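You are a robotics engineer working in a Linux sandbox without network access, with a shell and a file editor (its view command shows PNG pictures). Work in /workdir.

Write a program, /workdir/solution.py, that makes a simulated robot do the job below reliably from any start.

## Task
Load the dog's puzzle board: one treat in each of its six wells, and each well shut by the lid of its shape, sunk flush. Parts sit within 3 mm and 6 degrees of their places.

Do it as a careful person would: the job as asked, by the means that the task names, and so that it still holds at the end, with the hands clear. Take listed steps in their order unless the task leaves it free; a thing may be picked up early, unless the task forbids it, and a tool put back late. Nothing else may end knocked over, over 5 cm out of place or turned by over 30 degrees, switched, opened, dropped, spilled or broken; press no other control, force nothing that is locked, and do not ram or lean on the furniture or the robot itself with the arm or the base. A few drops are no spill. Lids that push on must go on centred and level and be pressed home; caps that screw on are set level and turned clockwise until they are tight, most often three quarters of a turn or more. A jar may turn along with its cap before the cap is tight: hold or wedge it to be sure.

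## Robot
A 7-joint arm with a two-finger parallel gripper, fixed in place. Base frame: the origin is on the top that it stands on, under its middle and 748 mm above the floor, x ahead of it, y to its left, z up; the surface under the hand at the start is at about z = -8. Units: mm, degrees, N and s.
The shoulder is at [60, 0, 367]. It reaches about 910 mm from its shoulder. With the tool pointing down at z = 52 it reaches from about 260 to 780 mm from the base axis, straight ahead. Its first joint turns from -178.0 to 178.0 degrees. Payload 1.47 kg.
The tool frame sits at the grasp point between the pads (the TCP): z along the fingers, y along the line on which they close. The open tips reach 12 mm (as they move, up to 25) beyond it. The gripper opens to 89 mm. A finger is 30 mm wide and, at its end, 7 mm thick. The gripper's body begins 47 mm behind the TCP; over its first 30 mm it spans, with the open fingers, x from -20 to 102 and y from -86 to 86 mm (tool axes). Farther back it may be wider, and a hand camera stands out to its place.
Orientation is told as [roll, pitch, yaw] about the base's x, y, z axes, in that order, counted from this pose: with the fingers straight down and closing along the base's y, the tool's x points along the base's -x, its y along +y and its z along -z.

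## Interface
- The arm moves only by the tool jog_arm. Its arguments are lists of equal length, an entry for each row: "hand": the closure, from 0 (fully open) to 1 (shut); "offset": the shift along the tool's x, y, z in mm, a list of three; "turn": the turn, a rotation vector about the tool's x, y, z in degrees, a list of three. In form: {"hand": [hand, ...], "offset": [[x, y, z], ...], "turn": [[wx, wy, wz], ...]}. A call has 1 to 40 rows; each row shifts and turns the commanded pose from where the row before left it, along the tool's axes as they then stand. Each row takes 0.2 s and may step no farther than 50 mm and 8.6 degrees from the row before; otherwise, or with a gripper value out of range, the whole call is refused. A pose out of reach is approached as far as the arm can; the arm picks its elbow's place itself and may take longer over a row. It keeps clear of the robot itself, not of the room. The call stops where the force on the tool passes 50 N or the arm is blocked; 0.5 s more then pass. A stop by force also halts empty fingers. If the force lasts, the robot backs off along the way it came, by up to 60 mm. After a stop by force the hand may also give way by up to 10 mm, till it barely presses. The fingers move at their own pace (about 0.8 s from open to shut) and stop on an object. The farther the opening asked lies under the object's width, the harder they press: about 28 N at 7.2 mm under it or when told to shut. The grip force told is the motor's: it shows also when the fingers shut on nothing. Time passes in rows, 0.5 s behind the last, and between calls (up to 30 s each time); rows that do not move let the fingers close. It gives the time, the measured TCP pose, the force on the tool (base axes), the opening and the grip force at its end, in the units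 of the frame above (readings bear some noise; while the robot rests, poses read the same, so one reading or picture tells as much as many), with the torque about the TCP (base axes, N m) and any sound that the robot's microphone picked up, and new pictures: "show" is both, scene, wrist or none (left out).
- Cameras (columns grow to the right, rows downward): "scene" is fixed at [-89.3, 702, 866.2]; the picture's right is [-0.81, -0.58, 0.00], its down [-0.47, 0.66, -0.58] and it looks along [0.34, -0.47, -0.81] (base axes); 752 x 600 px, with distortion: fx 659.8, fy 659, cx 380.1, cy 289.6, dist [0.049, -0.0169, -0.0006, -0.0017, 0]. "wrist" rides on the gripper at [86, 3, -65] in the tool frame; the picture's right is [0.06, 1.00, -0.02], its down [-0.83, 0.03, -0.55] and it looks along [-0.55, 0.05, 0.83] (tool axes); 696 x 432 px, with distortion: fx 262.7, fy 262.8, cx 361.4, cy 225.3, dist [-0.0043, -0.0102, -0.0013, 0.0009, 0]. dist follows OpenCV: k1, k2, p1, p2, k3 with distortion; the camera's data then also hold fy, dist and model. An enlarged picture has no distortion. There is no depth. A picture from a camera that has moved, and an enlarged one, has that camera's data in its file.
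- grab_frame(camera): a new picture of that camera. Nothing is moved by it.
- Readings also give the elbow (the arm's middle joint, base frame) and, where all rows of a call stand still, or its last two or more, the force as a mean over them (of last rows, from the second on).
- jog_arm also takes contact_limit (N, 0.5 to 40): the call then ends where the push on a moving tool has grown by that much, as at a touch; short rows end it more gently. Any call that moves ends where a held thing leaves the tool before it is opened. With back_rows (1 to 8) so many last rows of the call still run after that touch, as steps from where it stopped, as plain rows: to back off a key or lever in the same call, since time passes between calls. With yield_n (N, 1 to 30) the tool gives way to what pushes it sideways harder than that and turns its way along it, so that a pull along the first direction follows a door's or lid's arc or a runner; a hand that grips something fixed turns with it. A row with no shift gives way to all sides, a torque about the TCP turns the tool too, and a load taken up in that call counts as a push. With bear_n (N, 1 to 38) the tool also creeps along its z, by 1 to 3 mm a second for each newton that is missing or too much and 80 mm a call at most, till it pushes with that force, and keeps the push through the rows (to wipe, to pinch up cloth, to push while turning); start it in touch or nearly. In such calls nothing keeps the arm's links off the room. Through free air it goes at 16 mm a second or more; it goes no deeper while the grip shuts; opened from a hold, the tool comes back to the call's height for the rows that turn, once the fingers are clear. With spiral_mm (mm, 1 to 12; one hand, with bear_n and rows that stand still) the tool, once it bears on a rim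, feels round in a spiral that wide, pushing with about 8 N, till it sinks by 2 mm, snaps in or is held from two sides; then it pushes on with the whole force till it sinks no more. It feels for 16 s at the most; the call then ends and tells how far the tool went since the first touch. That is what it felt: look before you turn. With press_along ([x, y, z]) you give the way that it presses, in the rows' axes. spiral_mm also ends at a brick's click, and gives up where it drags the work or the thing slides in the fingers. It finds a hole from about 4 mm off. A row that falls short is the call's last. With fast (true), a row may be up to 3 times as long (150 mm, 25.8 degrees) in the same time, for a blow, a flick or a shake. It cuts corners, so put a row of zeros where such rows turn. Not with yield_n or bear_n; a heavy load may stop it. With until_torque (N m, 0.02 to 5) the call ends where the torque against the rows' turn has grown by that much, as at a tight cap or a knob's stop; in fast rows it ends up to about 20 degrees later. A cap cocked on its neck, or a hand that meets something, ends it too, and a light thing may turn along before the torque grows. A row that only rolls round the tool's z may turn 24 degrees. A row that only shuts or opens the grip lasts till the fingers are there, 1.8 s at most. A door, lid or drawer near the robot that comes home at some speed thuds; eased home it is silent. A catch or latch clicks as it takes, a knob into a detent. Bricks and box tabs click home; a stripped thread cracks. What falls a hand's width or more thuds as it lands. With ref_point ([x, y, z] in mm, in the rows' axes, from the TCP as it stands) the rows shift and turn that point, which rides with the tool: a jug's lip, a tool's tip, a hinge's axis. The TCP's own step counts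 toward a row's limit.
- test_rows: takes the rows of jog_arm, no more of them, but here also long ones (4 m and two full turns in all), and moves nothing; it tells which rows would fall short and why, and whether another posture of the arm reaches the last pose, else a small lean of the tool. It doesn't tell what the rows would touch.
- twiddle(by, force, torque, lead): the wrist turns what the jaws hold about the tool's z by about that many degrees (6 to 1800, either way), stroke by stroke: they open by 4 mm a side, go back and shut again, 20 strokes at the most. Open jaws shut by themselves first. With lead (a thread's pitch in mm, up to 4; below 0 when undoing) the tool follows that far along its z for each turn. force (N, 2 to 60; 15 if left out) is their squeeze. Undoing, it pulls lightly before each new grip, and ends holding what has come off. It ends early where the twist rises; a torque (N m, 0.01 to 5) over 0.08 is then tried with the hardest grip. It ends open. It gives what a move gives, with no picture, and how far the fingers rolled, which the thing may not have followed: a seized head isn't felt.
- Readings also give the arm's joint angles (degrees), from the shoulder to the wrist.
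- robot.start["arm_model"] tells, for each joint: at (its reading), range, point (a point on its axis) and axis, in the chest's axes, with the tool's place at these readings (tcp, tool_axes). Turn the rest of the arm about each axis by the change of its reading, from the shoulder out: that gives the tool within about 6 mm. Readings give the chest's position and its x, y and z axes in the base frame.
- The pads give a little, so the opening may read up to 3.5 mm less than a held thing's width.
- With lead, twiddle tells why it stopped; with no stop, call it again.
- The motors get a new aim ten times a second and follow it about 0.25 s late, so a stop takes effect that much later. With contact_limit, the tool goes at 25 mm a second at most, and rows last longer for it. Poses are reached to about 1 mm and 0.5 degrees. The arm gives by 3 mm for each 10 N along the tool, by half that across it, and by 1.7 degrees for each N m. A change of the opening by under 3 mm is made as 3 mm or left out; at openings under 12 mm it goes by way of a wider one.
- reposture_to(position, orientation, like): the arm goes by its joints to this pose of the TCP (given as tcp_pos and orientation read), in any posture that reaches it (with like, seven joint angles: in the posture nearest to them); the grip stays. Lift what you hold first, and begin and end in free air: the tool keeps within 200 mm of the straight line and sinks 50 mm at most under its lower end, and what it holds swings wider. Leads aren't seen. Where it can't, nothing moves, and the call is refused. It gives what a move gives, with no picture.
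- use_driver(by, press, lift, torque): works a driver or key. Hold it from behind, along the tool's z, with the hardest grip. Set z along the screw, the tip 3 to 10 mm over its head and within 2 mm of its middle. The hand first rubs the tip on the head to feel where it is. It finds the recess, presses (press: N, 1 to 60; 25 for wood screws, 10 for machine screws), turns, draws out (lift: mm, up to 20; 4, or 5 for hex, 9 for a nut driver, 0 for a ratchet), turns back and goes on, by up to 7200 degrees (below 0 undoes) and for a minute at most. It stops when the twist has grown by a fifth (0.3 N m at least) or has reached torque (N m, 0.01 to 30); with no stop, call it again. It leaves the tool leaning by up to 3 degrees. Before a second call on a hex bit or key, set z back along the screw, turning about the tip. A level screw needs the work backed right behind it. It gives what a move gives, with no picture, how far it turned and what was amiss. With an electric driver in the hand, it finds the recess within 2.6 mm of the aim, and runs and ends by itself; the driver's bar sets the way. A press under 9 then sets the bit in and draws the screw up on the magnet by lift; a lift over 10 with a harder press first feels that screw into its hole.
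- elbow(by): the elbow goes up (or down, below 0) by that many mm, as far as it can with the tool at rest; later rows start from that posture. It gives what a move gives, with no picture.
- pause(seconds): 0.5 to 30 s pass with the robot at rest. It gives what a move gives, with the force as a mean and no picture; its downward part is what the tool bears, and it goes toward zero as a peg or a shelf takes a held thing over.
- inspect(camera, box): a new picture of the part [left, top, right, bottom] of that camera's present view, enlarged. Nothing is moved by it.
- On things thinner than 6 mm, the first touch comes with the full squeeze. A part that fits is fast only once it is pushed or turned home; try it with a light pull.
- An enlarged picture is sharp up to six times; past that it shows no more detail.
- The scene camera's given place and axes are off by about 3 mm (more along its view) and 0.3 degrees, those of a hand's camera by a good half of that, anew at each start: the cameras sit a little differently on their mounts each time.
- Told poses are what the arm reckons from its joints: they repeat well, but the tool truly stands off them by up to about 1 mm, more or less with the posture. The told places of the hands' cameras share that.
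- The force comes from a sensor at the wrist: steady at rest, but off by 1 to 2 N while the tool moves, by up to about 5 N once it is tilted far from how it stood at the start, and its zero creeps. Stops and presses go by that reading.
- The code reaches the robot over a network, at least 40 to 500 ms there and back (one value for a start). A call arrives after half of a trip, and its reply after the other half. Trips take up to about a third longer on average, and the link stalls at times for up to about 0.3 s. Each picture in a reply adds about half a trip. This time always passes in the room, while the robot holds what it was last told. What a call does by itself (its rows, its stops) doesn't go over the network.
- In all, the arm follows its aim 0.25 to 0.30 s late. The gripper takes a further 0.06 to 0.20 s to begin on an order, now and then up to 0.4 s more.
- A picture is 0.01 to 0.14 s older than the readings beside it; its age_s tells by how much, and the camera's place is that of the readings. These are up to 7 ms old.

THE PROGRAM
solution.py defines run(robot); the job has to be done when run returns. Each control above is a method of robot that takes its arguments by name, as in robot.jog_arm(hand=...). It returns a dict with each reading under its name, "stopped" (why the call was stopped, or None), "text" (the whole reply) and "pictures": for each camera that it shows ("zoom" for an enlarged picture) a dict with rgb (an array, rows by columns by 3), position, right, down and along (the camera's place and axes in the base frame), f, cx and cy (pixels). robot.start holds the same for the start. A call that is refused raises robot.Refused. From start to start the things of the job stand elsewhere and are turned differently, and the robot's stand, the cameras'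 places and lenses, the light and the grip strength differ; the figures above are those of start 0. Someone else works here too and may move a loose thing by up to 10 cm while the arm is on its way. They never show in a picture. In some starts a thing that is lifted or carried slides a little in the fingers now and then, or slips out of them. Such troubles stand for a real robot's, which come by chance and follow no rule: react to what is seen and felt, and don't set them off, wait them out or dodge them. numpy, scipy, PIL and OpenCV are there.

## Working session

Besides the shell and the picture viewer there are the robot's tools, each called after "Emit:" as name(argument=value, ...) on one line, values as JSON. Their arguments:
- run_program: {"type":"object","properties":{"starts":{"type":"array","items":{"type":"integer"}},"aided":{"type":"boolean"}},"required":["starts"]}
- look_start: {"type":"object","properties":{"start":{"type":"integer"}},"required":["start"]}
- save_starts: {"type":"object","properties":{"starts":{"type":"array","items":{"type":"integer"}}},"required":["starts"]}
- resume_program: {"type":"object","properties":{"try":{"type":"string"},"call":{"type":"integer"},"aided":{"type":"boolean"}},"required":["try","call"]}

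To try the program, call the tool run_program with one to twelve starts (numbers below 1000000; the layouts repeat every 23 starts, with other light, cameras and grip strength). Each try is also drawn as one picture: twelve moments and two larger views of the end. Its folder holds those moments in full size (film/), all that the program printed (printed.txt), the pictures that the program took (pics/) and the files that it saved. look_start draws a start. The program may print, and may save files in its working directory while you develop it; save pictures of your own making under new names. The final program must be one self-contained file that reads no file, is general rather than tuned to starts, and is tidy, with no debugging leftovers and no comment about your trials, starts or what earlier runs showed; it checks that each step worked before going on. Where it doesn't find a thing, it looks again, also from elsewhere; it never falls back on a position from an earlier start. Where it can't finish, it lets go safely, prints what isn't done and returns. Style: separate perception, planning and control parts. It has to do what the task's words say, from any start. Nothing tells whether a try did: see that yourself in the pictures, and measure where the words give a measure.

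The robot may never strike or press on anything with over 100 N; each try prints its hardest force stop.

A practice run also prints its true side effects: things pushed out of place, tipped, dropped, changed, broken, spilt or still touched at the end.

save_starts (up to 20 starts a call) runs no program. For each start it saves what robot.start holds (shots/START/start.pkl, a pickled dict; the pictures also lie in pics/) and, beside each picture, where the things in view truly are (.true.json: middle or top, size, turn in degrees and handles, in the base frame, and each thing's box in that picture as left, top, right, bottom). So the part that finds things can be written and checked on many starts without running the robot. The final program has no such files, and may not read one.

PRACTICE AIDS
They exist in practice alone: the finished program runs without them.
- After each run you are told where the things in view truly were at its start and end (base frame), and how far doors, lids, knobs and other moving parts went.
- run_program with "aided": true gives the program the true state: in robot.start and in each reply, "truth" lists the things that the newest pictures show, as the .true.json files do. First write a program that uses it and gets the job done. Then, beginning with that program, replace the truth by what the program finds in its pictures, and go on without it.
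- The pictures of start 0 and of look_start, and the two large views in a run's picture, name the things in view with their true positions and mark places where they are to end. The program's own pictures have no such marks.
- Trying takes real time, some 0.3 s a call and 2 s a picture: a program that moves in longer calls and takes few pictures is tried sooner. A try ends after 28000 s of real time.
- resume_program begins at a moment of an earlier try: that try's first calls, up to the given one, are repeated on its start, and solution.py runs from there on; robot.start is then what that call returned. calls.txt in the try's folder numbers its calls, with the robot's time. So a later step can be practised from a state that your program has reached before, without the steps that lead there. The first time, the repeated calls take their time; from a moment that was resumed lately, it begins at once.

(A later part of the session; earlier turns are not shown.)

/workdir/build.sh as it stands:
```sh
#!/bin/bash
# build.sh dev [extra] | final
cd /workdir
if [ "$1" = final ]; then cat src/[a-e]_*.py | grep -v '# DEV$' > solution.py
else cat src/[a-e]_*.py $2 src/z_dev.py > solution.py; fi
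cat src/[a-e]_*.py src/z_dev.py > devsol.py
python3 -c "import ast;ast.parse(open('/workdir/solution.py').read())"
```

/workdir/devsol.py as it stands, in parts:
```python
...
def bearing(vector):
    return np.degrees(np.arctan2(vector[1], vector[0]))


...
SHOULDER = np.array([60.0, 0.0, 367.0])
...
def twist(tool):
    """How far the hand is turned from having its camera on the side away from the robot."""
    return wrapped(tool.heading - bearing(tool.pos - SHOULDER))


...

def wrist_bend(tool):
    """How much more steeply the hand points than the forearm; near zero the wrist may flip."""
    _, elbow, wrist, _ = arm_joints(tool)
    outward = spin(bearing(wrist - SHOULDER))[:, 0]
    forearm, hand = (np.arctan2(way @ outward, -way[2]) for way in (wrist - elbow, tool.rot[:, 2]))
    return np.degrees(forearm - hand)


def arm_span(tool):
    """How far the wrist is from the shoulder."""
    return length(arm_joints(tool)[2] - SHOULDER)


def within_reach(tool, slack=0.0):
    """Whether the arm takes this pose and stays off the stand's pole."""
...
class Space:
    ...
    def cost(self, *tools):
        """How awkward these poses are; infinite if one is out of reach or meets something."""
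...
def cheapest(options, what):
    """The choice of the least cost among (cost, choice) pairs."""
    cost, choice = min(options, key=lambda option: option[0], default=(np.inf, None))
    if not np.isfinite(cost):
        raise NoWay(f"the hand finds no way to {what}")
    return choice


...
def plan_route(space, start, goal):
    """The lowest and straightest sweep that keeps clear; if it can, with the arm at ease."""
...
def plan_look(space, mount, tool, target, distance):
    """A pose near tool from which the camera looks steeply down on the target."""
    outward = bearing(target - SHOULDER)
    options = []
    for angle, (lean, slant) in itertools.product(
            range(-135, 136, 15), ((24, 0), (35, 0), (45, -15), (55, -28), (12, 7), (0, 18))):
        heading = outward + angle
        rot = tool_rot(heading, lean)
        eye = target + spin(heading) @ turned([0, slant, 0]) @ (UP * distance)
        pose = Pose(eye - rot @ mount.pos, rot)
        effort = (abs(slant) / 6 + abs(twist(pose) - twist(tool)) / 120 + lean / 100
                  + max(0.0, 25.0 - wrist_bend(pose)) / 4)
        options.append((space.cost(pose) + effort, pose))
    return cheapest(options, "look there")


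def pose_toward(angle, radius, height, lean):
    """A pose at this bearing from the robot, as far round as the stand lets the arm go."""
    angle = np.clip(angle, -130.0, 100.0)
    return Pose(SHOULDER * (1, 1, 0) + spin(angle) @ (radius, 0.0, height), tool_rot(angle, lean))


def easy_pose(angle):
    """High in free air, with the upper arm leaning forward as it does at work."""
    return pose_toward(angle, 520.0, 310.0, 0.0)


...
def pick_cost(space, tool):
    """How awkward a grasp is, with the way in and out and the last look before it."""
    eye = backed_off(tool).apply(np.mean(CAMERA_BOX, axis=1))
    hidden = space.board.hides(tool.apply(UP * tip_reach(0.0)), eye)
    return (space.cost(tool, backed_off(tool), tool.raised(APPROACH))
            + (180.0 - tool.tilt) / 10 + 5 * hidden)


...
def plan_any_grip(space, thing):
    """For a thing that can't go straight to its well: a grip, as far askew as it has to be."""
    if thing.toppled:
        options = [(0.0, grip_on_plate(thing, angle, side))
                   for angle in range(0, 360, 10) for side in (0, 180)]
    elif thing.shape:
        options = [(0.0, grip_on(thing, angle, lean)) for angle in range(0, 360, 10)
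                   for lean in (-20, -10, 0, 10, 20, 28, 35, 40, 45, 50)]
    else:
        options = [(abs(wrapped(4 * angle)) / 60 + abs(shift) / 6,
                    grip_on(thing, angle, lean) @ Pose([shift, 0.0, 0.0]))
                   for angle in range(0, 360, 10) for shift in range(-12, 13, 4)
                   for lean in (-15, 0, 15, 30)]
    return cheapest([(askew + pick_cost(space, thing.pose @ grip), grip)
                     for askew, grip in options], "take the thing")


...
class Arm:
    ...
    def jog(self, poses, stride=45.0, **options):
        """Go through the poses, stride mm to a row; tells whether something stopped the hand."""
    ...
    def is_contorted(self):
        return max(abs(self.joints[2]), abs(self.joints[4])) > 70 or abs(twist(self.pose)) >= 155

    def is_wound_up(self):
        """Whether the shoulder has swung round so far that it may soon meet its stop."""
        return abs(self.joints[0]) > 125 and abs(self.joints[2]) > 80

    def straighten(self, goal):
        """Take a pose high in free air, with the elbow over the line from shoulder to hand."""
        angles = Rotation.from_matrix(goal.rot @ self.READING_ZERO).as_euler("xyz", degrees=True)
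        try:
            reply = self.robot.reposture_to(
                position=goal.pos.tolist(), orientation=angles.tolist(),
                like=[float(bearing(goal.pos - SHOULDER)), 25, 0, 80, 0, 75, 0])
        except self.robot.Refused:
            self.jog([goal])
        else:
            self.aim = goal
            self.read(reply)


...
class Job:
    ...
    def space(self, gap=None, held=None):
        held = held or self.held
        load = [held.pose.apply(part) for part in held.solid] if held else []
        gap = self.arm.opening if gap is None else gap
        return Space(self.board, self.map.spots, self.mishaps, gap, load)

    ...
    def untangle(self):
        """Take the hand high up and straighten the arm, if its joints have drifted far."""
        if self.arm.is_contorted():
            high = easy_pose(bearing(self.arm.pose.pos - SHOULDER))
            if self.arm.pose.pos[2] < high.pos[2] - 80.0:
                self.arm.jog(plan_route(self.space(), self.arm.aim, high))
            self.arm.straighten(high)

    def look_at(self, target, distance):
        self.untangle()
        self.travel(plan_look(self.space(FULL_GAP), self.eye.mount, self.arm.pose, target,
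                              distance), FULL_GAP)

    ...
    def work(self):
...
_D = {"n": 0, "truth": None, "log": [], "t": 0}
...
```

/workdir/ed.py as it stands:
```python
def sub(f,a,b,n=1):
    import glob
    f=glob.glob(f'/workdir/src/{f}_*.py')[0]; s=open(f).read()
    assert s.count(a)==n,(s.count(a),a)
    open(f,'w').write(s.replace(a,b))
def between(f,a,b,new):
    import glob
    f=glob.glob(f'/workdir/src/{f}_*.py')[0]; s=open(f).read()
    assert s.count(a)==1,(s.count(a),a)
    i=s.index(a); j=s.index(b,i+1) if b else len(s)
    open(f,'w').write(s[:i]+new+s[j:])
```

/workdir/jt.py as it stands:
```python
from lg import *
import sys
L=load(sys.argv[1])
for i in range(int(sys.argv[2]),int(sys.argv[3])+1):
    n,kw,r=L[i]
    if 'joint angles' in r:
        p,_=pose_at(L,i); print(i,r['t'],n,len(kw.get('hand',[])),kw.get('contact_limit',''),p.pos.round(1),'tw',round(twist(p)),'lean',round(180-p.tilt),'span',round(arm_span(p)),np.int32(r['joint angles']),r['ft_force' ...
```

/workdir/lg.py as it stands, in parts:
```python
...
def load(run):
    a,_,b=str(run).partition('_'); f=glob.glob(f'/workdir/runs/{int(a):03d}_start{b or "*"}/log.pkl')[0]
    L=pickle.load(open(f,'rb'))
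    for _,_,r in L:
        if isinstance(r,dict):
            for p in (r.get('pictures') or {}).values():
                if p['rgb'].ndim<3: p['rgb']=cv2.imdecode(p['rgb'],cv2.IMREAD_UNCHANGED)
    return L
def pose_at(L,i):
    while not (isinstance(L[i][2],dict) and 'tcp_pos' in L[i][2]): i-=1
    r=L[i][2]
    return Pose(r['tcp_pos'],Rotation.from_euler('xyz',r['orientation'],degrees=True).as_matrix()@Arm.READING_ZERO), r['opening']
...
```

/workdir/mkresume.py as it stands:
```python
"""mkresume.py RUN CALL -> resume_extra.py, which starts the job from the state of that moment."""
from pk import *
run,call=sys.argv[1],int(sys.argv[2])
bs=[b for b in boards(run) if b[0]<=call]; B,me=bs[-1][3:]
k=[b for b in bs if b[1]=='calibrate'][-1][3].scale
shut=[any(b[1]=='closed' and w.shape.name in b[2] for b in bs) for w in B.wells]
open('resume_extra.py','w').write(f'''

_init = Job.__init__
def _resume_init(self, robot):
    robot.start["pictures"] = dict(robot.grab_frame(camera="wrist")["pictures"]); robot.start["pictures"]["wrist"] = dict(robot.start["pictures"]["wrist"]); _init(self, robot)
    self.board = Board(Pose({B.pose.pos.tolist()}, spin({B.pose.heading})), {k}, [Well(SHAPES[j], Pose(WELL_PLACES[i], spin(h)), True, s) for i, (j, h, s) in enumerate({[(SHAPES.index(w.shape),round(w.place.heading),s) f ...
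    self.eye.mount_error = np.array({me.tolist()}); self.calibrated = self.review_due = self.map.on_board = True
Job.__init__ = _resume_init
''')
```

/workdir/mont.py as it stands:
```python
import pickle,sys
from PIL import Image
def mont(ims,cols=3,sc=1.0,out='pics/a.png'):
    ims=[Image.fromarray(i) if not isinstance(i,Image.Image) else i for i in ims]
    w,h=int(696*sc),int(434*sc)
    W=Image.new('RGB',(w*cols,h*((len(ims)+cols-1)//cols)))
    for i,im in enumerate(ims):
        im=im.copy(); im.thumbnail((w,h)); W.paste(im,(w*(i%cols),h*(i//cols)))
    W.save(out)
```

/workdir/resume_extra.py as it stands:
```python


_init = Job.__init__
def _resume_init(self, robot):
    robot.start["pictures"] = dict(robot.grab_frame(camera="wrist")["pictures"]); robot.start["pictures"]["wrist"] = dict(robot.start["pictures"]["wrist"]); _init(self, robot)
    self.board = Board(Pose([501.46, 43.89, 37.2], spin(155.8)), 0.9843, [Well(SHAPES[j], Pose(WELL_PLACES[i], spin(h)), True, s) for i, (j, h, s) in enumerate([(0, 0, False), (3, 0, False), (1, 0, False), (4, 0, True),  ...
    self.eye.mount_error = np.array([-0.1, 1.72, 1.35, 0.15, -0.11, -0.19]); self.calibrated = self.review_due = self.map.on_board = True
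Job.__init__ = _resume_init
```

View /workdir/runs/027_start48/film.png

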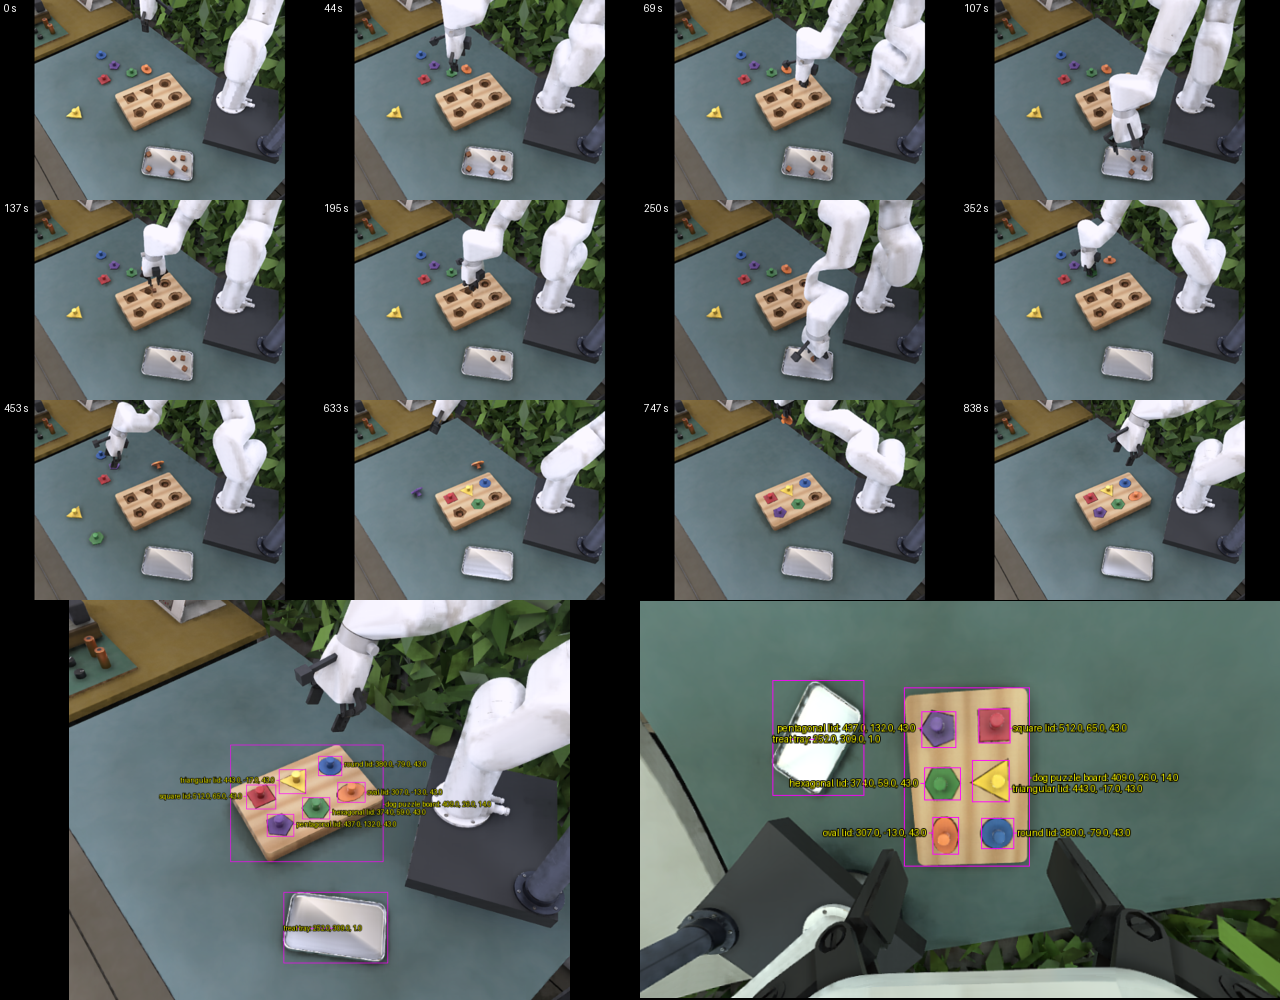

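```bash
cd /workdir && python3 jt.py 27_48 10 22 | cut -c1-200; python3 jt.py 27_48 43 84 | cut -c1-200
```

```text
11 656.8 jog_arm 8  [661.1  95.7  90.4] tw 43 lean 33 span 475 [ 48  48 -36 108 -15  17 -14] [-1.0, 0.8, 0.8] 22.0 
13 657.9 jog_arm 1  [669.8  85.6  77.7] tw 43 lean 30 span 485 [ 42  49 -32 106 -13  17 -17] [-0.8, 0.7, 0.7] 22.0 
14 663.7 jog_arm 26 4.0 [680.6  74.9  50.4] tw 45 lean 30 span 497 [ 39  54 -30 102 -13  15 -17] [-0.8, 0.9, 0.6] 22.0 
15 664.9 jog_arm 1  [680.7  74.9  50.6] tw 45 lean 30 span 497 [ 39  54 -30 102 -13  15 -17] [-0.5, 0.8, 1.4] 7.9 
16 666.0 jog_arm 2  [680.6  74.4  98.4] tw 45 lean 30 span 488 [ 40  47 -31 105 -14  19 -19] [-0.8, 0.8, 0.4] 7.9 
17 669.8 jog_arm 15  [ 639.4 -136.8   86.6] tw 7 lean 45 span 584 [-28  59   1  72  40  75 -41] [0.1, 0.4, 1.5] 7.9 
18 675.6 jog_arm 26 3.0 [ 640.  -136.5   49.3] tw 8 lean 45 span 591 [-28  64   1  69  40  73 -42] [0.3, 0.4, 1.3] 7.9 
19 678.8 jog_arm 23 3.0 [ 639.7 -136.6   41.8] tw 8 lean 45 span 593 [-28  65   1  69  40  72 -42] [0.3, 0.5, 2.3] 7.9 stopped in row 13: the force on the tool changed by as much 
20 679.8 jog_arm 1  [ 639.7 -136.6   41.7] tw 8 lean 45 span 593 [-28  65   1  69  40  72 -42] [0.2, 0.6, 1.6] 22.0 
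21 680.8 jog_arm 2  [ 637.3 -171.2   75.4] tw 11 lean 45 span 602 [-31  64   1  65  39  78 -41] [0.3, 0.8, 1.0] 22.0 
22 684.5 jog_arm 11  [ 596.6 -138.   147.3] tw 49 lean 24 span 419 [-24  25   7 120  39  24 -88] [-0.5, 0.8, 1.3] 88.7 
43 725.2 elbow 0  [ 457.  -161.6  129.4] tw -66 lean 24 span 323 [ 30  18 -45 142 -30  21 103] [-0.1, 0.1, -0.2] 88.7 
46 734.9 jog_arm 20  [ 438.6 -183.    94.4] tw 62 lean 30 span 263 [   8   22  -35  137 -124    3   66] [-0.6, 0.6, 0.6] 22.3 
48 735.9 jog_arm 1  [ 444.6 -194.5   80.4] tw 63 lean 26 span 279 [  -2   26  -26  132 -132    0   71] [-0.6, 0.9, 0.6] 22.3 
49 741.7 jog_arm 26 4.0 [ 453. -205.   53.] tw 64 lean 26 span 301 [ -11   31  -18  127 -135    2   74] [-0.6, 0.8, 0.4] 22.3 
50 742.9 jog_arm 1  [ 453.1 -204.9   53. ] tw 64 lean 26 span 301 [ -11   31  -18  127 -136    2   74] [-0.6, 0.7, 0.7] 7.9 
51 743.9 jog_arm 2  [ 453.  -204.5  100.6] tw 64 lean 26 span 285 [   4   26  -36  130 -126   -5   66] [-0.8, 0.5, 0.1] 7.9 
52 746.9 jog_arm 12  [ 523.9 -239.3  309.8] tw 0 lean 0 span 485 [   0   63  -78   58 -119  -94  150] [-0.1, 0.3, 0.0] 7.9 
54 747.8 jog_arm 1  [ 520.8 -240.1  310.2] tw 0 lean 0 span 483 [   0   62  -78   59 -119  -94  149] [0.2, 0.2, 0.2] 7.9 
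55 750.1 jog_arm 9  [ 533.8 -276.1  124. ] tw 2 lean 37 span 500 [-38  88 -45  24 -99 -93 148] [-0.4, 0.8, 1.4] 7.9 
56 750.9 jog_arm 1  [ 534.  -276.3  126. ] tw 2 lean 37 span 500 [-36  87 -46  28 -99 -93 146] [-0.3, 1.0, 1.6] 7.9 
57 753.2 jog_arm 8  [ 508.8 -261.5  311.2] tw 0 lean 0 span 483 [  -5   57  -66   57 -129  -90  153] [0.0, -0.1, 0.1] 7.9 
59 754.0 jog_arm 1  [ 508.8 -261.8  310.8] tw 0 lean 0 span 483 [  -5   57  -66   57 -129  -90  153] [0.2, -0.2, 0.1] 7.9 
60 756.5 jog_arm 9  [ 520.  -292.1  117.2] tw 2 lean 39 span 500 [-40  88 -44  28 -99 -93 145] [-0.4, 0.9, 1.7] 7.9 
61 757.3 jog_arm 1  [ 519.9 -292.3  125.4] tw 2 lean 39 span 500 [-38  86 -47  32 -97 -94 143] [-0.4, 1.1, 1.5] 7.9 
62 759.5 jog_arm 8  [ 498.7 -278.6  310.6] tw 0 lean 0 span 483 [  -8   56  -65   57 -130  -89  154] [0.1, 0.0, 0.1] 7.9 
64 760.4 jog_arm 1  [ 498.6 -278.7  310.4] tw 0 lean 0 span 483 [  -8   56  -65   57 -130  -89  154] [0.1, 0.1, -0.2] 7.9 
65 763.0 jog_arm 9  [ 504.5 -307.   108.3] tw 3 lean 41 span 500 [ -46   91  -40   21 -101  -93  147] [-0.4, 1.3, 1.5] 7.9 
66 763.8 jog_arm 1  [ 504.  -307.4  124.9] tw 3 lean 41 span 498 [ -40   84  -42   36 -100  -93  140] [-0.5, 1.1, 1.6] 7.9 
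67 766.0 jog_arm 8  [ 487.6 -295.9  310.5] tw 0 lean 0 span 483 [ -10   56  -64   57 -131  -89  154] [0.2, 0.1, -0.1] 7.9 
69 766.9 jog_arm 1  [ 487.6 -296.   310.1] tw 0 lean 0 span 483 [ -10   56  -64   57 -130  -89  154] [0.0, 0.2, 0.0] 7.9 
70 769.5 jog_arm 9  [ 474.5 -327.2   85.8] tw 3 lean 45 span 499 [ -47   90  -37   33 -101  -92  137] [-0.3, 1.1, 1.8] 7.9 
71 770.4 elbow 0  [ 474.8 -327.1   86.3] tw 3 lean 45 span 499 [ -47   90  -37   33 -101  -92  137] [-0.6, 1.1, 1.6] 7.9 
72 776.4 jog_arm 26 3.0 [ 472.8 -323.2   53.3] tw 2 lean 45 span 499 [-47  96 -47  29 -90 -93 137] [-0.5, 1.3, 1.7] 7.9 
73 781.5 jog_arm 30 3.0 [ 471.3 -321.1   42. ] tw 2 lean 45 span 499 [-48  98 -48  26 -88 -92 138] [-0.9, 1.3, 2.8] 7.9 stopped in row 23: the force on the tool changed by as much 
74 782.7 jog_arm 1  [ 471.4 -321.2   42. ] tw 2 lean 45 span 499 [-48  98 -48  26 -89 -92 138] [-0.6, 1.0, 2.2] 22.0 
75 783.7 jog_arm 2  [ 461.1 -333.9   59.7] tw 4 lean 45 span 500 [-48  96 -48  29 -90 -94 136] [-0.4, 1.5, 2.0] 22.0 
76 784.7 jog_arm 2  [ 462.9 -332.2   83.5] tw 4 lean 45 span 496 [-44  90 -46  40 -93 -95 132] [-0.5, 1.6, 2.1] 22.0 stopped in row 2: the arm was blocked; the commanded pose is
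77 785.5 jog_arm 9  [ 462.1 -331.7   82.8] tw 4 lean 46 span 497 [-45  90 -46  40 -93 -95 132] [-0.7, 1.2, 2.0] 22.0 stopped in row 1: the arm was blocked (forearm on something 
78 786.4 reposture_to 0  [ 462.4 -331.8   82.9] tw 4 lean 46 span 497 [-45  90 -46  39 -93 -95 133] [-0.5, 1.5, 2.0] 22.0 the arm was blocked; the commanded pose is now the measured 
79 791.0 jog_arm 16  [375.3 -11.8 269.9] tw 52 lean 24 span 223 [  16   -5  -39  135 -152  -44   88] [-0.3, 0.6, 1.2] 88.7 
80 791.9 elbow 0  [375.7 -12.2 269.9] tw 52 lean 24 span 224 [  16   -5  -39  135 -152  -44   88] [-0.3, 0.6, 1.3] 88.7 
83 796.4 reposture_to 0  [579.8 -19.3 310.2] tw 0 lean 0 span 483 [  0  10  -1 107   0  62   0] [-0.2, 0.0, 0.5] 88.7 
84 799.8 jog_arm 13  [ 439.2 -313.2  144.9] tw 49 lean 24 span 359 [ -40   17   -2  132   53   24 -100] [-0.8, 1.0, 1.0] 88.7 
```

```bash
cd /workdir && cat > t9.py <<'E'
from devsol import *
for r,z,l in ((520,310,0),(470,430,28),(450,310,35),(520,310,45),(520,310,55),(560,310,60),(600,350,70)):
    p=pose_toward(0,r,z,l); print(r,z,l,round(wrist_bend(p)),round(arm_span(p)),within_reach(p))
from lg import *
L=load('27_48')
for i in (11,14,17,43,46,49,79): print(i,round(wrist_bend(pose_at(L,i)[0])),L[i][2]['joint angles'])
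E
python3 t9.py; grep -n "" runs/027_start48/calls.txt | sed -n '400,404p'
```

```text
520 310 0 75 483 True
470 430 28 54 378 True
450 310 35 22 266 True
520 310 45 4 299 True
520 310 55 -16 275 True
560 310 60 -23 308 True
600 350 70 -32 342 True
11 26 [48.0, 48.7, -36.4, 108.7, -15.3, 17.4, -14.6]
14 24 [39.0, 54.1, -30.5, 102.8, -13.1, 15.2, -17.9]
17 82 [-28.5, 59.6, 1.5, 72.5, 40.8, 75.0, -41.3]
43 30 [30.8, 18.3, -45.8, 142.4, -30.6, 21.0, 103.5]
46 -9 [8.7, 22.9, -35.0, 137.6, -124.7, 3.8, 66.7]
49 -10 [-11.4, 31.5, -18.0, 127.7, -135.9, 2.3, 74.9]
79 55 [16.9, -5.9, -39.8, 135.9, -152.7, -44.7, 88.5]
400:400 741.7 s jog_arm
401:401 742.9 s jog_arm
402:402 743.9 s jog_arm
403:403 746.9 s jog_arm
404:404 747.8 s jog_arm
```

```bash
cd /workdir && cat > t9.py <<'E'
import pickle,glob,numpy as np
from lg import *
for f in sorted(glob.glob('runs/01[45]_*/log.pkl')+glob.glob('runs/02[26]_*/log.pkl')):
    L=pickle.load(open(f,'rb'))
    idx=[i for i,(n,k,r) in enumerate(L) if i>3 and isinstance(r,dict) and 'joint angles' in r]
    J=np.array([L[i][2]['joint angles'] for i in idx]); b=np.array([wrist_bend(pose_at(L,i)[0]) for i in idx])
    print(f[5:-8],'minJ6',J[:,5].min(),'max|J5|',abs(J[:,4]).max(),'minbend',round(b.min()),'n<10:',(b<10).sum(),'repost',sum(n=='reposture_to' for n,_,_ in L),'refused',sum(isinstance(r,str) for _,_,r in L))
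E
python3 t9.py
```

```text
014_start120 minJ6 -68.8 max|J5| 134.4 minbend 6 n<10: 2 repost 1 refused 0
014_start258 minJ6 -6.6 max|J5| 56.3 minbend 6 n<10: 2 repost 0 refused 0
014_start26 minJ6 -0.8 max|J5| 61.2 minbend 10 n<10: 0 repost 1 refused 0
014_start29 minJ6 -16.3 max|J5| 70.4 minbend -4 n<10: 23 repost 1 refused 0
014_start30 minJ6 -4.9 max|J5| 80.8 minbend 8 n<10: 6 repost 2 refused 0
014_start32 minJ6 -5.2 max|J5| 68.3 minbend 7 n<10: 2 repost 2 refused 0
014_start34 minJ6 -0.2 max|J5| 78.1 minbend 8 n<10: 6 repost 3 refused 0
014_start534 minJ6 -7.1 max|J5| 56.8 minbend 6 n<10: 2 repost 1 refused 0
015_start23 minJ6 -1.4 max|J5| 61.0 minbend 11 n<10: 0 repost 2 refused 0
015_start258 minJ6 -6.5 max|J5| 56.8 minbend 6 n<10: 2 repost 0 refused 0
015_start26 minJ6 -2.7 max|J5| 67.6 minbend 10 n<10: 1 repost 1 refused 0
015_start29 minJ6 -2.6 max|J5| 72.1 minbend 10 n<10: 2 repost 1 refused 0
015_start30 minJ6 -36.4 max|J5| 80.9 minbend -24 n<10: 15 repost 2 refused 0
015_start34 minJ6 -54.2 max|J5| 170.5 minbend 8 n<10: 4 repost 3 refused 0
015_start49 minJ6 -3.7 max|J5| 71.2 minbend 9 n<10: 2 repost 0 refused 0
015_start55 minJ6 -84.4 max|J5| 175.1 minbend 7 n<10: 2 repost 3 refused 0
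022_start46 minJ6 3.4 max|J5| 106.5 minbend 11 n<10: 0 repost 4 refused 0
022_start49 minJ6 0.2 max|J5| 69.9 minbend 9 n<10: 1 repost 6 refused 0
022_start51 minJ6 -69.4 max|J5| 161.5 minbend -46 n<10: 8 repost 1 refused 0
022_start53 minJ6 -38.3 max|J5| 78.0 minbend -22 n<10: 8 repost 5 refused 0
022_start55 minJ6 -7.5 max|J5| 96.8 minbend 3 n<10: 4 repost 5 refused 0
022_start57 minJ6 -66.8 max|J5| 146.1 minbend -43 n<10: 18 repost 6 refused 0
026_start47 minJ6 -14.3 max|J5| 67.0 minbend -2 n<10: 11 repost 3 refused 0
026_start48 minJ6 0.7 max|J5| 117.8 minbend -10 n<10: 4 repost 7 refused 0
026_start50 minJ6 -86.9 max|J5| 138.4 minbend -8 n<10: 11 repost 8 refused 0
026_start53 minJ6 -83.7 max|J5| 151.8 minbend -21 n<10: 14 repost 4 refused 0
026_start54 minJ6 1.3 max|J5| 64.6 minbend 14 n<10: 0 repost 1 refused 0
026_start56 minJ6 -89.6 max|J5| 155.4 minbend -51 n<10: 7 repost 3 refused 0
```

```bash
cd /workdir && cat > t9.py <<'E'
import pickle,glob,numpy as np
from lg import *
for run in ('014_start120','015_start34','015_start55','015_start30','026_start56'):
    L=pickle.load(open(f'runs/{run}/log.pkl','rb')); print(run)
    idx=[i for i,(n,k,r) in enumerate(L) if isinstance(r,dict) and 'joint angles' in r]
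    bad=[abs(L[i][2]['joint angles'][4])>100 or L[i][2]['joint angles'][5]<-20 for i in idx]
    for k,i in enumerate(idx):
        if any(bad[max(0,k-1):k+2]):
            p,g=pose_at(L,i); print(' ',i,L[i][0][:3],p.pos.round(),'tw',round(twist(p)),'lean',round(180-p.tilt),'span',round(arm_span(p)),'bend',round(wrist_bend(p)),np.int32(L[i][2]['joint angles']),round(g))
E
python3 t9.py | head -90
```

```text
014_start120
  128 elb [320.  62. 115.] tw -83 lean 35 span 216 bend 39 [-59 -12  95 162 -41  33 143] 88
  131 jog [324.  33.  76.] tw 11 lean 0 span 195 bend 19 [-126  -33  119  148 -114  -31   97] 34
  132 elb [324.  33.  76.] tw 11 lean 0 span 195 bend 19 [-135  -27  129  145 -124  -26  107] 34
  134 jog [325.  32.  57.] tw 11 lean 0 span 201 bend 14 [-141  -29  135  146 -118  -23  100] 34
  135 jog [325.  32.  26.] tw 11 lean 0 span 213 bend 6 [-148  -33  141  149  -99  -20   80] 34
  136 jog [325.  33.  26.] tw 11 lean 0 span 213 bend 6 [-148  -33  141  149  -99  -20   79] 20
  137 jog [325.  33.  74.] tw 11 lean 0 span 196 bend 19 [-131  -30  124  147 -119  -28  101] 20
  138 jog [ 464. -166.  103.] tw -33 lean 0 span 360 bend 38 [-159  -63  112  106 -111  -63  159] 20
  139 elb [ 465. -166.  104.] tw -33 lean 0 span 362 bend 38 [-172  -48  134  102 -134  -49  175] 20
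  142 jog [ 489. -200.   79.] tw -30 lean 0 span 399 bend 38 [-174  -60  128   92 -124  -55  170] 20
  143 jog [ 488. -200.   68.] tw -30 lean 0 span 400 bend 36 [-168  -70  116   93 -109  -63  162] 20
  144 jog [ 488. -200.   67.] tw -31 lean 0 span 401 bend 36 [-167  -72  114   94 -107  -65  162] 20
  145 jog [ 488. -200.   55.] tw -31 lean 0 span 402 bend 35 [-168  -73  115   93 -106  -64  161] 20
  146 jog [ 488. -200.   55.] tw -31 lean 0 span 402 bend 35 [-168  -73  115   93 -106  -64  161] 26
  147 jog [ 489. -200.   53.] tw -31 lean 0 span 403 bend 35 [-168  -73  115   93 -106  -64  161] 26
  148 jog [ 488. -200.  101.] tw -31 lean 0 span 397 bend 41 [-165  -70  110   94 -109  -68  162] 26
  150 jog [ 485. -198.  430.] tw 0 lean 28 span 375 bend 54 [-137  -36   75  100 -126  -68  136] 26
  151 rep [ 484. -198.  431.] tw 0 lean 28 span 375 bend 54 [-23 -22  -1 132   0  41   0] 26
015_start34
  97 jog [ 190. -227.  123.] tw 82 lean 35 span 208 bend 41 [ -57   -2  -23  162   54   42 -151] 89
  100 jog [ 224. -212.   82.] tw -55 lean 0 span 196 bend 21 [-84  24  43 143 137 -24 -76] 29
  101 elb [ 224. -213.   82.] tw -55 lean 0 span 195 bend 21 [-71  21  25 140 154 -21 -96] 29
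  103 jog [ 224. -212.   54.] tw -55 lean 0 span 203 bend 13 [-64  26  19 140 149 -16 -90] 29
  104 jog [ 223. -213.   38.] tw -55 lean 0 span 209 bend 9 [-60  28  16 140 147 -14 -87] 29
  105 jog [ 223. -213.   38.] tw -55 lean 0 span 210 bend 10 [-60  29  16 139 148 -14 -87] 18
  106 jog [ 223. -214.   86.] tw -55 lean 0 span 197 bend 23 [-73  21  28 140 153 -22 -94] 18
  107 jog [301.  93. 121.] tw -36 lean 10 span 217 bend 43 [ -32   30   59  136  147  -38 -112] 18
  108 elb [301.  93. 121.] tw -36 lean 10 span 218 bend 43 [ -15   23   37  134  166  -35 -132] 18
  111 jog [340.  82.  84.] tw -31 lean 10 span 254 bend 36 [ -16   34   36  127  155  -35 -126] 18
  112 jog [340.  83.  65.] tw -32 lean 10 span 259 bend 33 [ -14   37   34  126  152  -33 -125] 18
  113 jog [340.  83.  65.] tw -32 lean 10 span 261 bend 33 [ -13   37   33  126  152  -33 -124] 24
  114 jog [301.  93. 122.] tw -36 lean 10 span 218 bend 43 [ -21   24   44  135  161  -36 -127] 24
  116 jog [499. 167. 431.] tw 0 lean 28 span 377 bend 54 [ -34    6   61   94  170  -54 -172] 24
  117 rep [499. 166. 431.] tw 0 lean 28 span 377 bend 54 [ 20 -22   0 132   0  41   0] 24
015_start55
  76 jog [ 195. -258.  117.] tw -70 lean 24 span 198 bend 25 [-18  -3 -36 163 -63  28 136] 89
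  79 jog [ 154. -300.   76.] tw 71 lean 0 span 244 bend 24 [ -39   33  -43  133 -133  -30   60] 28
  80 elb [ 155. -300.   77.] tw 70 lean 0 span 243 bend 23 [ -64   27  -11  129 -168  -24   97] 28
  82 jog [ 154. -300.   46.] tw 70 lean 0 span 251 bend 17 [ -63   32  -13  128 -161  -21   89] 28
  83 jog [ 155. -298.   30.] tw 70 lean 0 span 253 bend 13 [ -63   34  -15  129 -151  -18   78] 28
  84 jog [ 155. -298.   30.] tw 70 lean 0 span 252 bend 12 [ -63   34  -15  129 -151  -18   78] 18
  85 jog [ 155. -297.   79.] tw 70 lean 0 span 239 bend 23 [ -54   27  -24  131 -153  -25   81] 18
  86 jog [346. -45. 106.] tw 54 lean 0 span 215 bend 29 [  10   20  -24  135 -161  -27  105] 18
  87 elb [346. -45. 106.] tw 54 lean 0 span 215 bend 29 [  10   20  -24  135 -161  -27  105] 18
  90 jog [375. -16.  76.] tw 48 lean 0 span 243 bend 23 [  11   28  -21  130 -155  -25  106] 18
  91 jog [374. -15.  56.] tw 48 lean 0 span 247 bend 19 [  10   31  -19  129 -154  -22  104] 18
  92 jog [374. -15.  56.] tw 48 lean 0 span 247 bend 19 [  10   31  -19  129 -154  -22  104] 24
  93 jog [344. -44. 105.] tw 54 lean 0 span 211 bend 28 [  11   20  -26  136 -158  -26  102] 24
  95 jog [525. -72. 430.] tw 0 lean 28 span 379 bend 55 [  26    4  -38   94 -175  -54  175] 24
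  96 rep [525. -72. 430.] tw 0 lean 28 span 378 bend 55 [ -8 -22   0 132   0  41   0] 24
  117 jog [ 214. -218.  107.] tw -83 lean 35 span 216 bend 37 [-134  -14  102  162  -41   30  144] 89
  120 jog [ 183. -239.   76.] tw 39 lean 0 span 198 bend 19 [-175  -87   99  150  -83  -83   58] 28
  121 elb [ 183. -239.   76.] tw 39 lean 0 span 198 bend 19 [-175  -86   99  150  -83  -82   58] 28
  123 jog [ 183. -240.   46.] tw 38 lean 0 span 208 bend 11 [-175  -91  104  148  -76  -84   59] 28
  124 jog [ 183. -240.   29.] tw 38 lean 0 span 214 bend 7 [-175  -94  107  147  -73  -84   59] 28
  125 jog [ 183. -240.   28.] tw 38 lean 0 span 214 bend 7 [-175  -94  107  147  -73  -84   59] 18
  126 jog [ 183. -239.   77.] tw 38 lean 0 span 196 bend 19 [-175  -86   99  150  -83  -82   58] 18
  127 jog [ 387. -103.  105.] tw 32 lean 0 span 267 bend 31 [-137  -76   97  133  -95  -75   75] 18
  128 elb [ 387. -104.  105.] tw 33 lean 0 span 267 bend 31 [-168  -30  141  125 -145  -34  112] 18
  131 jog [426. -93.  75.] tw 29 lean 0 span 305 bend 28 [-163  -42  136  118 -132  -38  105] 18
  132 jog [426. -94.  55.] tw 29 lean 0 span 309 bend 24 [-161  -46  133  119 -123  -38   98] 18
  133 jog [426. -94.  55.] tw 29 lean 0 span 309 bend 24 [-161  -46  133  119 -123  -38   98] 24
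  134 jog [ 387. -104.  104.] tw 33 lean 0 span 267 bend 31 [-156  -36  125  128 -130  -39   98] 24
  136 jog [ 507. -141.  429.] tw 0 lean 28 span 375 bend 54 [-126  -25   83   98 -140  -60  147] 24
  137 rep [ 507. -141.  429.] tw 0 lean 28 span 374 bend 54 [-15 -22  -2 132  -1  41   0] 24
015_start30
  284 jog [871. 122.  85.] tw -4 lean 40 span 620 bend 21 [11 74 -4 57  1  8  5] 21
  285 jog [ 572. -270.   86.] tw -4 lean 40 span 389 bend -18 [-20  41  -6 129   1 -30   6] 21
  286 jog [ 573. -270.   48.] tw -4 lean 40 span 405 bend -22 [-21  48  -5 126   1 -34   6] 21
  287 jog [ 574. -271.   36.] tw -4 lean 40 span 411 bend -23 [-21  50  -5 124   1 -35   7] 21
  288 jog [ 574. -271.   36.] tw -4 lean 40 span 411 bend -23 [-21  50  -5 124   1 -35   7] 34
  289 jog [ 546. -254.   73.] tw -4 lean 40 span 366 bend -24 [-19  42  -6 134   1 -36   6] 34
  290 jog [ 569. -221.  124.] tw -49 lean 24 span 422 bend 28 [ 35  47 -52 119  39  21  33] 89
026_start56
  410 jog [463. -78.  98.] tw 31 lean 14 span 379 bend 50 [-32  23  24 130 -29  42  -5] 23
  411 jog [555. -22.  85.] tw 8 lean 50 span 314 bend -45 [ -7  45  -2 144 -15 -60   0] 23
  412 jog [555. -21.  47.] tw 8 lean 50 span 335 bend -48 [ -7  53  -2 139 -14 -63  -1] 23
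  413 jog [556. -21.  37.] tw 9 lean 50 span 342 bend -48 [ -7  55  -2 138 -13 -64  -2] 23
  414 jog [555. -22.  37.] tw 9 lean 50 span 341 bend -48 [ -7  55  -2 138 -14 -64  -2] 36
  415 jog [518. -26.  68.] tw 9 lean 50 span 293 bend -51 [ -8  49  -3 148 -15 -67  -2] 36
  416 jog [536. -62. 131.] tw 65 lean 24 span 371 bend 33 [ -11   41  -16  100 -129  -47   60] 89
  417 elb [536. -62. 131.] tw 65 lean 24 span 371 bend 33 [ -11   41  -16  100 -129  -47   60] 89
  420 jog [564. -21.  82.] tw 1 lean 0 span 430 bend 41 [  22   63  -47   80 -129  -58  145] 37
  421 elb [564. -21.  82.] tw 1 lean 0 span 430 bend 41 [   9   56  -22   77 -155  -51  161] 37
  423 jog [564. -21.  64.] tw 1 lean 0 span 431 bend 39 [   9   58  -22   76 -154  -49  161] 37
  424 jog [563. -21.  32.] tw 1 lean 0 span 436 bend 35 [  14   64  -33   76 -139  -50  151] 37
  425 jog [563. -21.  32.] tw 1 lean 0 span 436 bend 35 [  14   64  -33   76 -139  -50  151] 23
  426 jog [562. -21.  80.] tw 1 lean 0 span 428 bend 41 [  16   59  -36   79 -140  -54  152] 23
  427 jog [364. -94. 114.] tw -50 lean 0 span 242 bend 32 [  37   44  -71  136 -116  -47  167] 23
```

```bash
cd /workdir && python3 - <<'E'
from ed import *
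between('d',"    def is_wound_up(self):","    def straighten",'''    def is_wound_up(self):
        """Whether the shoulder or the wrist has swung so far round that it may meet its stop."""
        shoulder, upper_arm, forearm = np.abs(self.joints[0:5:2])
        return (shoulder > 125 and upper_arm > 80) or forearm > 105

''')
between('e',"        if self.arm.is_contorted():\n","    def look_at",'''        if self.arm.is_contorted():
            angle = bearing(self.arm.pose.pos - SHOULDER)
            if self.arm.pose.pos[2] < easy_pose(angle).pos[2] - 80.0 or self.arm.is_wound_up():
                self.arm.jog(plan_route(self.space(), self.arm.aim, easy_pose(angle, lean=30.0)))
            self.arm.straighten(easy_pose(angle))

''')
sub('c','''def easy_pose(angle):
    """High in free air, with the upper arm leaning forward as it does at work."""
    return pose_toward(angle, 520.0, 310.0, 0.0)''','''def easy_pose(angle, lean=0.0):
    """High in free air, with the upper arm leaning forward as it does at work."""
    return pose_toward(angle, 520.0, 310.0, lean)''')
sub('c','''def wrist_bend(tool):
    """How much more steeply the hand points than the forearm; near zero the wrist may flip."""''','''def flip_risk(tool):
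    """Above zero where the hand points hardly more steeply than the forearm: the wrist may flip."""''')
sub('c',"    return np.degrees(forearm - hand)\n","    return max(0.0, 25.0 - np.degrees(forearm - hand)) / 4\n")
sub('c',"""        effort = (abs(slant) / 6 + abs(twist(pose) - twist(tool)) / 120 + lean / 100
                  + max(0.0, 25.0 - wrist_bend(pose)) / 4)
        options.append((space.cost(pose) + effort, pose))""","""        effort = abs(slant) / 6 + abs(twist(pose) - twist(tool)) / 120 + lean / 100
        options.append((space.cost(pose) + flip_risk(pose) + effort, pose))""")
sub('c',"""    return cheapest([(askew + pick_cost(space, thing.pose @ grip), grip)
                     for askew, grip in options], "take the thing")""","""    return cheapest([(askew + pick_cost(space, thing.pose @ grip) + flip_risk(thing.pose @ grip),
                      grip) for askew, grip in options], "take the thing")""")
E
cat > unt_extra.py <<'E'


def run(robot):
    robot.start["pictures"] = dict(robot.grab_frame(camera="wrist")["pictures"]); robot.start["pictures"]["wrist"] = dict(robot.start["pictures"]["wrist"])
    job = Job(robot); print(job.arm.joints, job.arm.opening); job.untangle(); print(job.arm.joints, job.arm.opening)
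    print([(n, r if isinstance(r, str) else r.get("joint angles")) for n, _, r in _D["log"][2:]])
E
./build.sh dev unt_extra.py; python3 jt.py 26_54 157 160 | cut -c1-150
```

```text
157 330.4 elbow 0  [417.6  19.3 125.4] tw 68 lean 23 span 259 [ 102  -13 -108  155   33   18 -109] [-0.1, 0.3, 0.8] 88.9 
160 336.7 jog_arm 14  [431.2  72.1  83.9] tw -22 lean 0 span 305 [ 171  -16 -163  147  -16   18   34] [-0.5, -0.2, 0.2] 30.0 
```

Emit:
resume_program(try="027_start48", call=402, aided=true)

```text
start 48: the program ran to its end; ended at 753 s after 3 calls; force stops 0; side effects: none; picture: runs/028_start48/film.png
truly, at the start (base frame, mm): dog puzzle board middle [409.0, 26.0, 14.0], turned 47.0 degrees; dog treat middle [317.0, 358.0, 8.0], turned 163.0 degrees; round lid middle [801.0, -199.0, 12.0], turned 157.0 degrees; dog treat middle [227.0, 344.0, 8.0], turned 154.0 degrees; triangular lid middle [737.0, 195.0, 12.0], turned -169.0 degrees; dog treat middle [182.0, 314.0, 8.0], turned -108.0 degrees; square lid middle [703.0, -33.0, 12.0], turned -129.0 degrees; dog treat middle [337.0, 300.0, 8.0], turned 134.0 degrees; oval lid middle [514.0, -173.0, 12.0], turned 143.0 degrees; dog treat middle [235.0, 289.0, 8.0], turned -121.0 degrees; hexagonal lid middle [582.0, -123.0, 12.0], turned -155.0 degrees; dog treat middle [198.0, 274.0, 8.0], turned 96.0 degrees; pentagonal lid middle [692.0, -147.0, 12.0], turned 125.0 degrees
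truly, at the end (base frame, mm): dog puzzle board middle [409.0, 26.0, 14.0], turned 47.0 degrees; round lid middle [380.0, -79.0, 43.0], turned -26.0 degrees; dog treat middle [305.0, -9.0, 11.0], turned 136.0 degrees; triangular lid middle [443.0, -17.0, 43.0], turned 168.0 degrees; square lid middle [512.0, 65.0, 43.0], turned -133.0 degrees; oval lid middle [405.0, -177.0, 12.0], turned -127.0 degrees; hexagonal lid middle [374.0, 59.0, 43.0], turned 167.0 degrees; pentagonal lid middle [437.0, 132.0, 43.0], turned 47.0 degrees
[4.0, 26.5, -36.0, 130.4, -126.4, -5.8, 66.0] 7.9
[-26.5, 10.4, -1.1, 107.0, 0.3, 62.7, -0.3] 88.7
[('jog_arm', [29.9, 35.9, -83.7, 108.9, -117.4, -49.5, 128.6]), ('reposture_to', [-26.5, 10.4, -1.1, 107.0, 0.3, 62.7, -0.3])]
cpu 0s
```

Emit:
resume_program(try="026_start54", call=160, aided=true)

```text
start 54: the program ran to its end; ended at 345 s after 3 calls; force stops 0; side effects: none; picture: runs/029_start54/film.png
truly, at the start (base frame, mm): dog puzzle board middle [155.0, 348.0, 18.0], turned -54.0 degrees; dog treat middle [318.0, 170.0, 11.0], turned 101.0 degrees; round lid middle [-118.0, 581.0, 16.0], turned 106.0 degrees; dog treat middle [357.0, 96.0, 11.0], turned 119.0 degrees; triangular lid middle [279.0, 731.0, 16.0], turned -17.0 degrees; dog treat middle [395.0, 60.0, 11.0], turned -4.0 degrees; square lid middle [43.0, 546.0, 16.0], turned 3.0 degrees; dog treat middle [385.0, 164.0, 11.0], turned 133.0 degrees; oval lid middle [-110.0, 464.0, 16.0], turned 66.0 degrees; dog treat middle [425.0, 116.0, 11.0], turned 81.0 degrees; hexagonal lid middle [-140.0, 284.0, 16.0], turned 64.0 degrees; dog treat middle [430.0, 71.0, 11.0], turned 78.0 degrees; pentagonal lid middle [107.0, 648.0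, 16.0], turned -119.0 degrees; treat tray middle [387.0, 121.0, 4.0], turned -70.0 degrees
truly, at the end (base frame, mm): dog puzzle board middle [155.0, 348.0, 18.0], turned -54.0 degrees; dog treat middle [55.0, 400.0, 14.0], turned 166.0 degrees; round lid middle [-118.0, 581.0, 16.0], turned 106.0 degrees; dog treat middle [199.0, 376.0, 15.0], turned -174.0 degrees; triangular lid middle [279.0, 731.0, 16.0], turned -17.0 degrees; dog treat middle [173.0, 231.0, 14.0], turned 50.0 degrees; square lid middle [43.0, 546.0, 16.0], turned 3.0 degrees; dog treat middle [137.0, 459.0, 14.0], turned 180.0 degrees; oval lid middle [-110.0, 464.0, 16.0], turned 66.0 degrees; dog treat middle [114.0, 319.0, 14.0], turned 148.0 degrees; hexagonal lid middle [-140.0, 284.0, 16.0], turned 64.0 degrees; dog treat middle [430.0, 71.0, 11.0], turned 78.0 degrees; pentagonal lid middle [107.0, 648.0, 16.0], turned -119.0 degrees; treat tray middle [387.0, 121.0, 4.0], turned -70.0 degrees
[171.5, -16.2, -163.2, 147.2, -16.6, 18.0, 34.9] 30.0
[11.7, 10.2, -0.8, 107.2, 0.1, 62.3, -0.1] 88.9
[('jog_arm', [147.9, 6.5, -136.4, 137.6, 12.9, 17.6, -9.6]), ('reposture_to', [11.7, 10.2, -0.8, 107.2, 0.1, 62.3, -0.1])]
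cpu 0s
```

```bash
cd /workdir && python3 mkresume.py 26_53 237 && ./build.sh dev resume_extra.py; tail -1 runs/026_start53/calls.txt; grep -n DROPPED runs/026_start53/notes.txt runs/026_start50/notes.txt | cut -c1-130
```

```text
559 1031.1 s jog_arm
runs/026_start53/notes.txt:10:[27 t=57] DROPPED dog treat local=[-39.   2.   8.] tilt=0
runs/026_start53/notes.txt:25:[42 t=79] DROPPED dog treat local=[-20.   5.   8.] tilt=0
runs/026_start53/notes.txt:41:[58 t=102] DROPPED dog treat local=[ 1. -4.  8.] tilt=0
runs/026_start53/notes.txt:148:[228 t=386] DROPPED pentagonal local=[ -77. -160.  -23.] tilt=122
runs/026_start53/notes.txt:177:[252 t=433] DROPPED triangular local=[  51. -155.  -13.] tilt=114
runs/026_start53/notes.txt:208:[289 t=509] DROPPED oval local=[-52. -35.  16.] tilt=0
runs/026_start53/notes.txt:223:[304 t=534] DROPPED oval local=[-63.  66.  16.] tilt=0
runs/026_start50/notes.txt:36:[69 t=159] DROPPED dog treat local=[-78.  88.   8.] tilt=0
runs/026_start50/notes.txt:64:[105 t=233] DROPPED dog treat local=[-69. -15.   8.] tilt=0
runs/026_start50/notes.txt:79:[122 t=265] DROPPED dog treat local=[-68.  -7.   8.] tilt=0
runs/026_start50/notes.txt:145:[215 t=442] DROPPED pentagonal local=[ 150. -149.  -18.] tilt=122
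runs/026_start50/notes.txt:200:[286 t=599] DROPPED hexagonal local=[181. -66. -19.] tilt=0
```

Emit:
resume_program(try="026_start53", call=253, aided=true)

```text
start 53: the program ran to its end; ended at 743 s after 155 calls; force stops 0; side effects: none; picture: runs/030_start53/film.png
truly, at the start (base frame, mm): dog puzzle board middle [501.0, 44.0, 18.0], turned 156.0 degrees; dog treat middle [306.0, -87.0, 12.0], turned -125.0 degrees; round lid middle [882.0, 123.0, 16.0], turned -112.0 degrees; dog treat middle [242.0, -144.0, 12.0], turned 99.0 degrees; triangular lid middle [551.0, 281.0, 16.0], turned -156.0 degrees; dog treat middle [194.0, -174.0, 12.0], turned -79.0 degrees; square lid middle [734.0, -10.0, 16.0], turned 164.0 degrees; dog treat middle [328.0, -167.0, 12.0], turned -166.0 degrees; oval lid middle [796.0, 270.0, 16.0], turned -2.0 degrees; dog treat middle [285.0, -164.0, 12.0], turned 53.0 degrees; hexagonal lid middle [653.0, 155.0, 16.0], turned 169.0 degrees; dog treat middle [241.0, -204.0, 12.0], turned 107.0 degrees; pentagonal lid middle [688.0, 260.0, 16.0], turned -160.0 degrees; treat tray middle [259.0, -154.0, 5.0], turned -149.0 degrees
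truly, at the end (base frame, mm): dog puzzle board middle [501.0, 44.0, 18.0], turned 156.0 degrees; round lid middle [606.0, 48.0, 45.0], turned -105.0 degrees; triangular lid middle [517.0, 77.0, 45.0], turned 156.0 degrees; square lid middle [435.0, 125.0, 45.0], turned 156.0 degrees; oval lid middle [568.0, -38.0, 45.0], turned -24.0 degrees; hexagonal lid middle [481.0, 1.0, 45.0], turned 156.0 degrees; pentagonal lid middle [394.0, 39.0, 45.0], turned 84.0 degrees; treat tray middle [258.0, -155.0, 5.0], turned -149.0 degrees
Done: each of the six wells holds a treat and is shut by its lid.
cpu 26s
```

```bash
cd /workdir && python3 brief.py 30 | cut -c1-200 | head -40; python3 mkresume.py 26_50 244 && ./build.sh dev resume_extra.py
```

```text
== runs/030_start53/notes.txt
[8 t=443] recognise triangular [517.32 196.75 -31.87] h=116.1 tilt=0.0 ERR [-10.18 -13.9 -39.34] -59.9 truetilt 114 agreement=0.43 misfit=1.76 next=1.88
[8 t=443] recognise triangular [516.43 186.04 24.29] h=32.2 tilt=114.7 ERR [ -9.81 -6.57 -11.47] -23.8 truetilt 114 agreement=0.99 misfit=0.39 next=0.95
[10 t=455] pin triangular [516.45 186.49 22.97] h=27.6 tilt=112.6 ERR [ -9.1 -5.35 -12.34] -28.4 truetilt 114 agreement=0.73
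[118 t=669] recognise pentagonal [641.81 155.32 -0.67] h=69.0 tilt=0.0 ERR [4.96 0.33 1.86] -1.0 truetilt 122 agreement=0.26 misfit=1.90 next=0
[120 t=675] pin pentagonal [642.27 146.11 25.78] h=143.1 tilt=120.4 ERR [-1.98 1.22 4.15] 1.1 truetilt 122 agreement=0.82
```

Emit:
resume_program(try="026_start50", call=242, aided=true)

```text
start 50: the program ran to its end; ended at 775 s after 128 calls; force stops 0; side effects: none; picture: runs/031_start50/film.png
truly, at the start (base frame, mm): dog puzzle board middle [476.0, -3.0, 10.0], turned 101.0 degrees; dog treat middle [266.0, -148.0, 4.0], turned 172.0 degrees; round lid middle [735.0, 179.0, 8.0], turned -96.0 degrees; dog treat middle [233.0, -166.0, 4.0], turned -63.0 degrees; triangular lid middle [395.0, 343.0, 8.0], turned 59.0 degrees; dog treat middle [199.0, -220.0, 4.0], turned 68.0 degrees; square lid middle [565.0, 252.0, 8.0], turned 23.0 degrees; dog treat middle [294.0, -212.0, 4.0], turned -114.0 degrees; oval lid middle [771.0, 318.0, 8.0], turned -117.0 degrees; dog treat middle [273.0, -249.0, 4.0], turned 39.0 degrees; hexagonal lid middle [606.0, 338.0, 8.0], turned 142.0 degrees; dog treat middle [225.0, -246.0, 4.0], turned 127.0 degrees; pentagonal lid middle [659.0, 211.0, 8.0], turned -158.0 degrees; treat tray middle [258.0, -205.0, -2.0], turned -150.0 degrees
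truly, at the end (base frame, mm): dog puzzle board middle [476.0, -3.0, 10.0], turned 101.0 degrees; round lid middle [538.0, -82.0, 36.0], turned -117.0 degrees; triangular lid middle [525.0, 14.0, 36.0], turned -19.0 degrees; square lid middle [504.0, 93.0, 36.0], turned 11.0 degrees; oval lid middle [451.0, -98.0, 36.0], turned -79.0 degrees; hexagonal lid middle [434.0, -11.0, 36.0], turned 101.0 degrees; pentagonal lid middle [413.0, 75.0, 36.0], turned 101.0 degrees; treat tray middle [258.0, -205.0, -2.0], turned -150.0 degrees
Done: each of the six wells holds a treat and is shut by its lid.
cpu 20s
```

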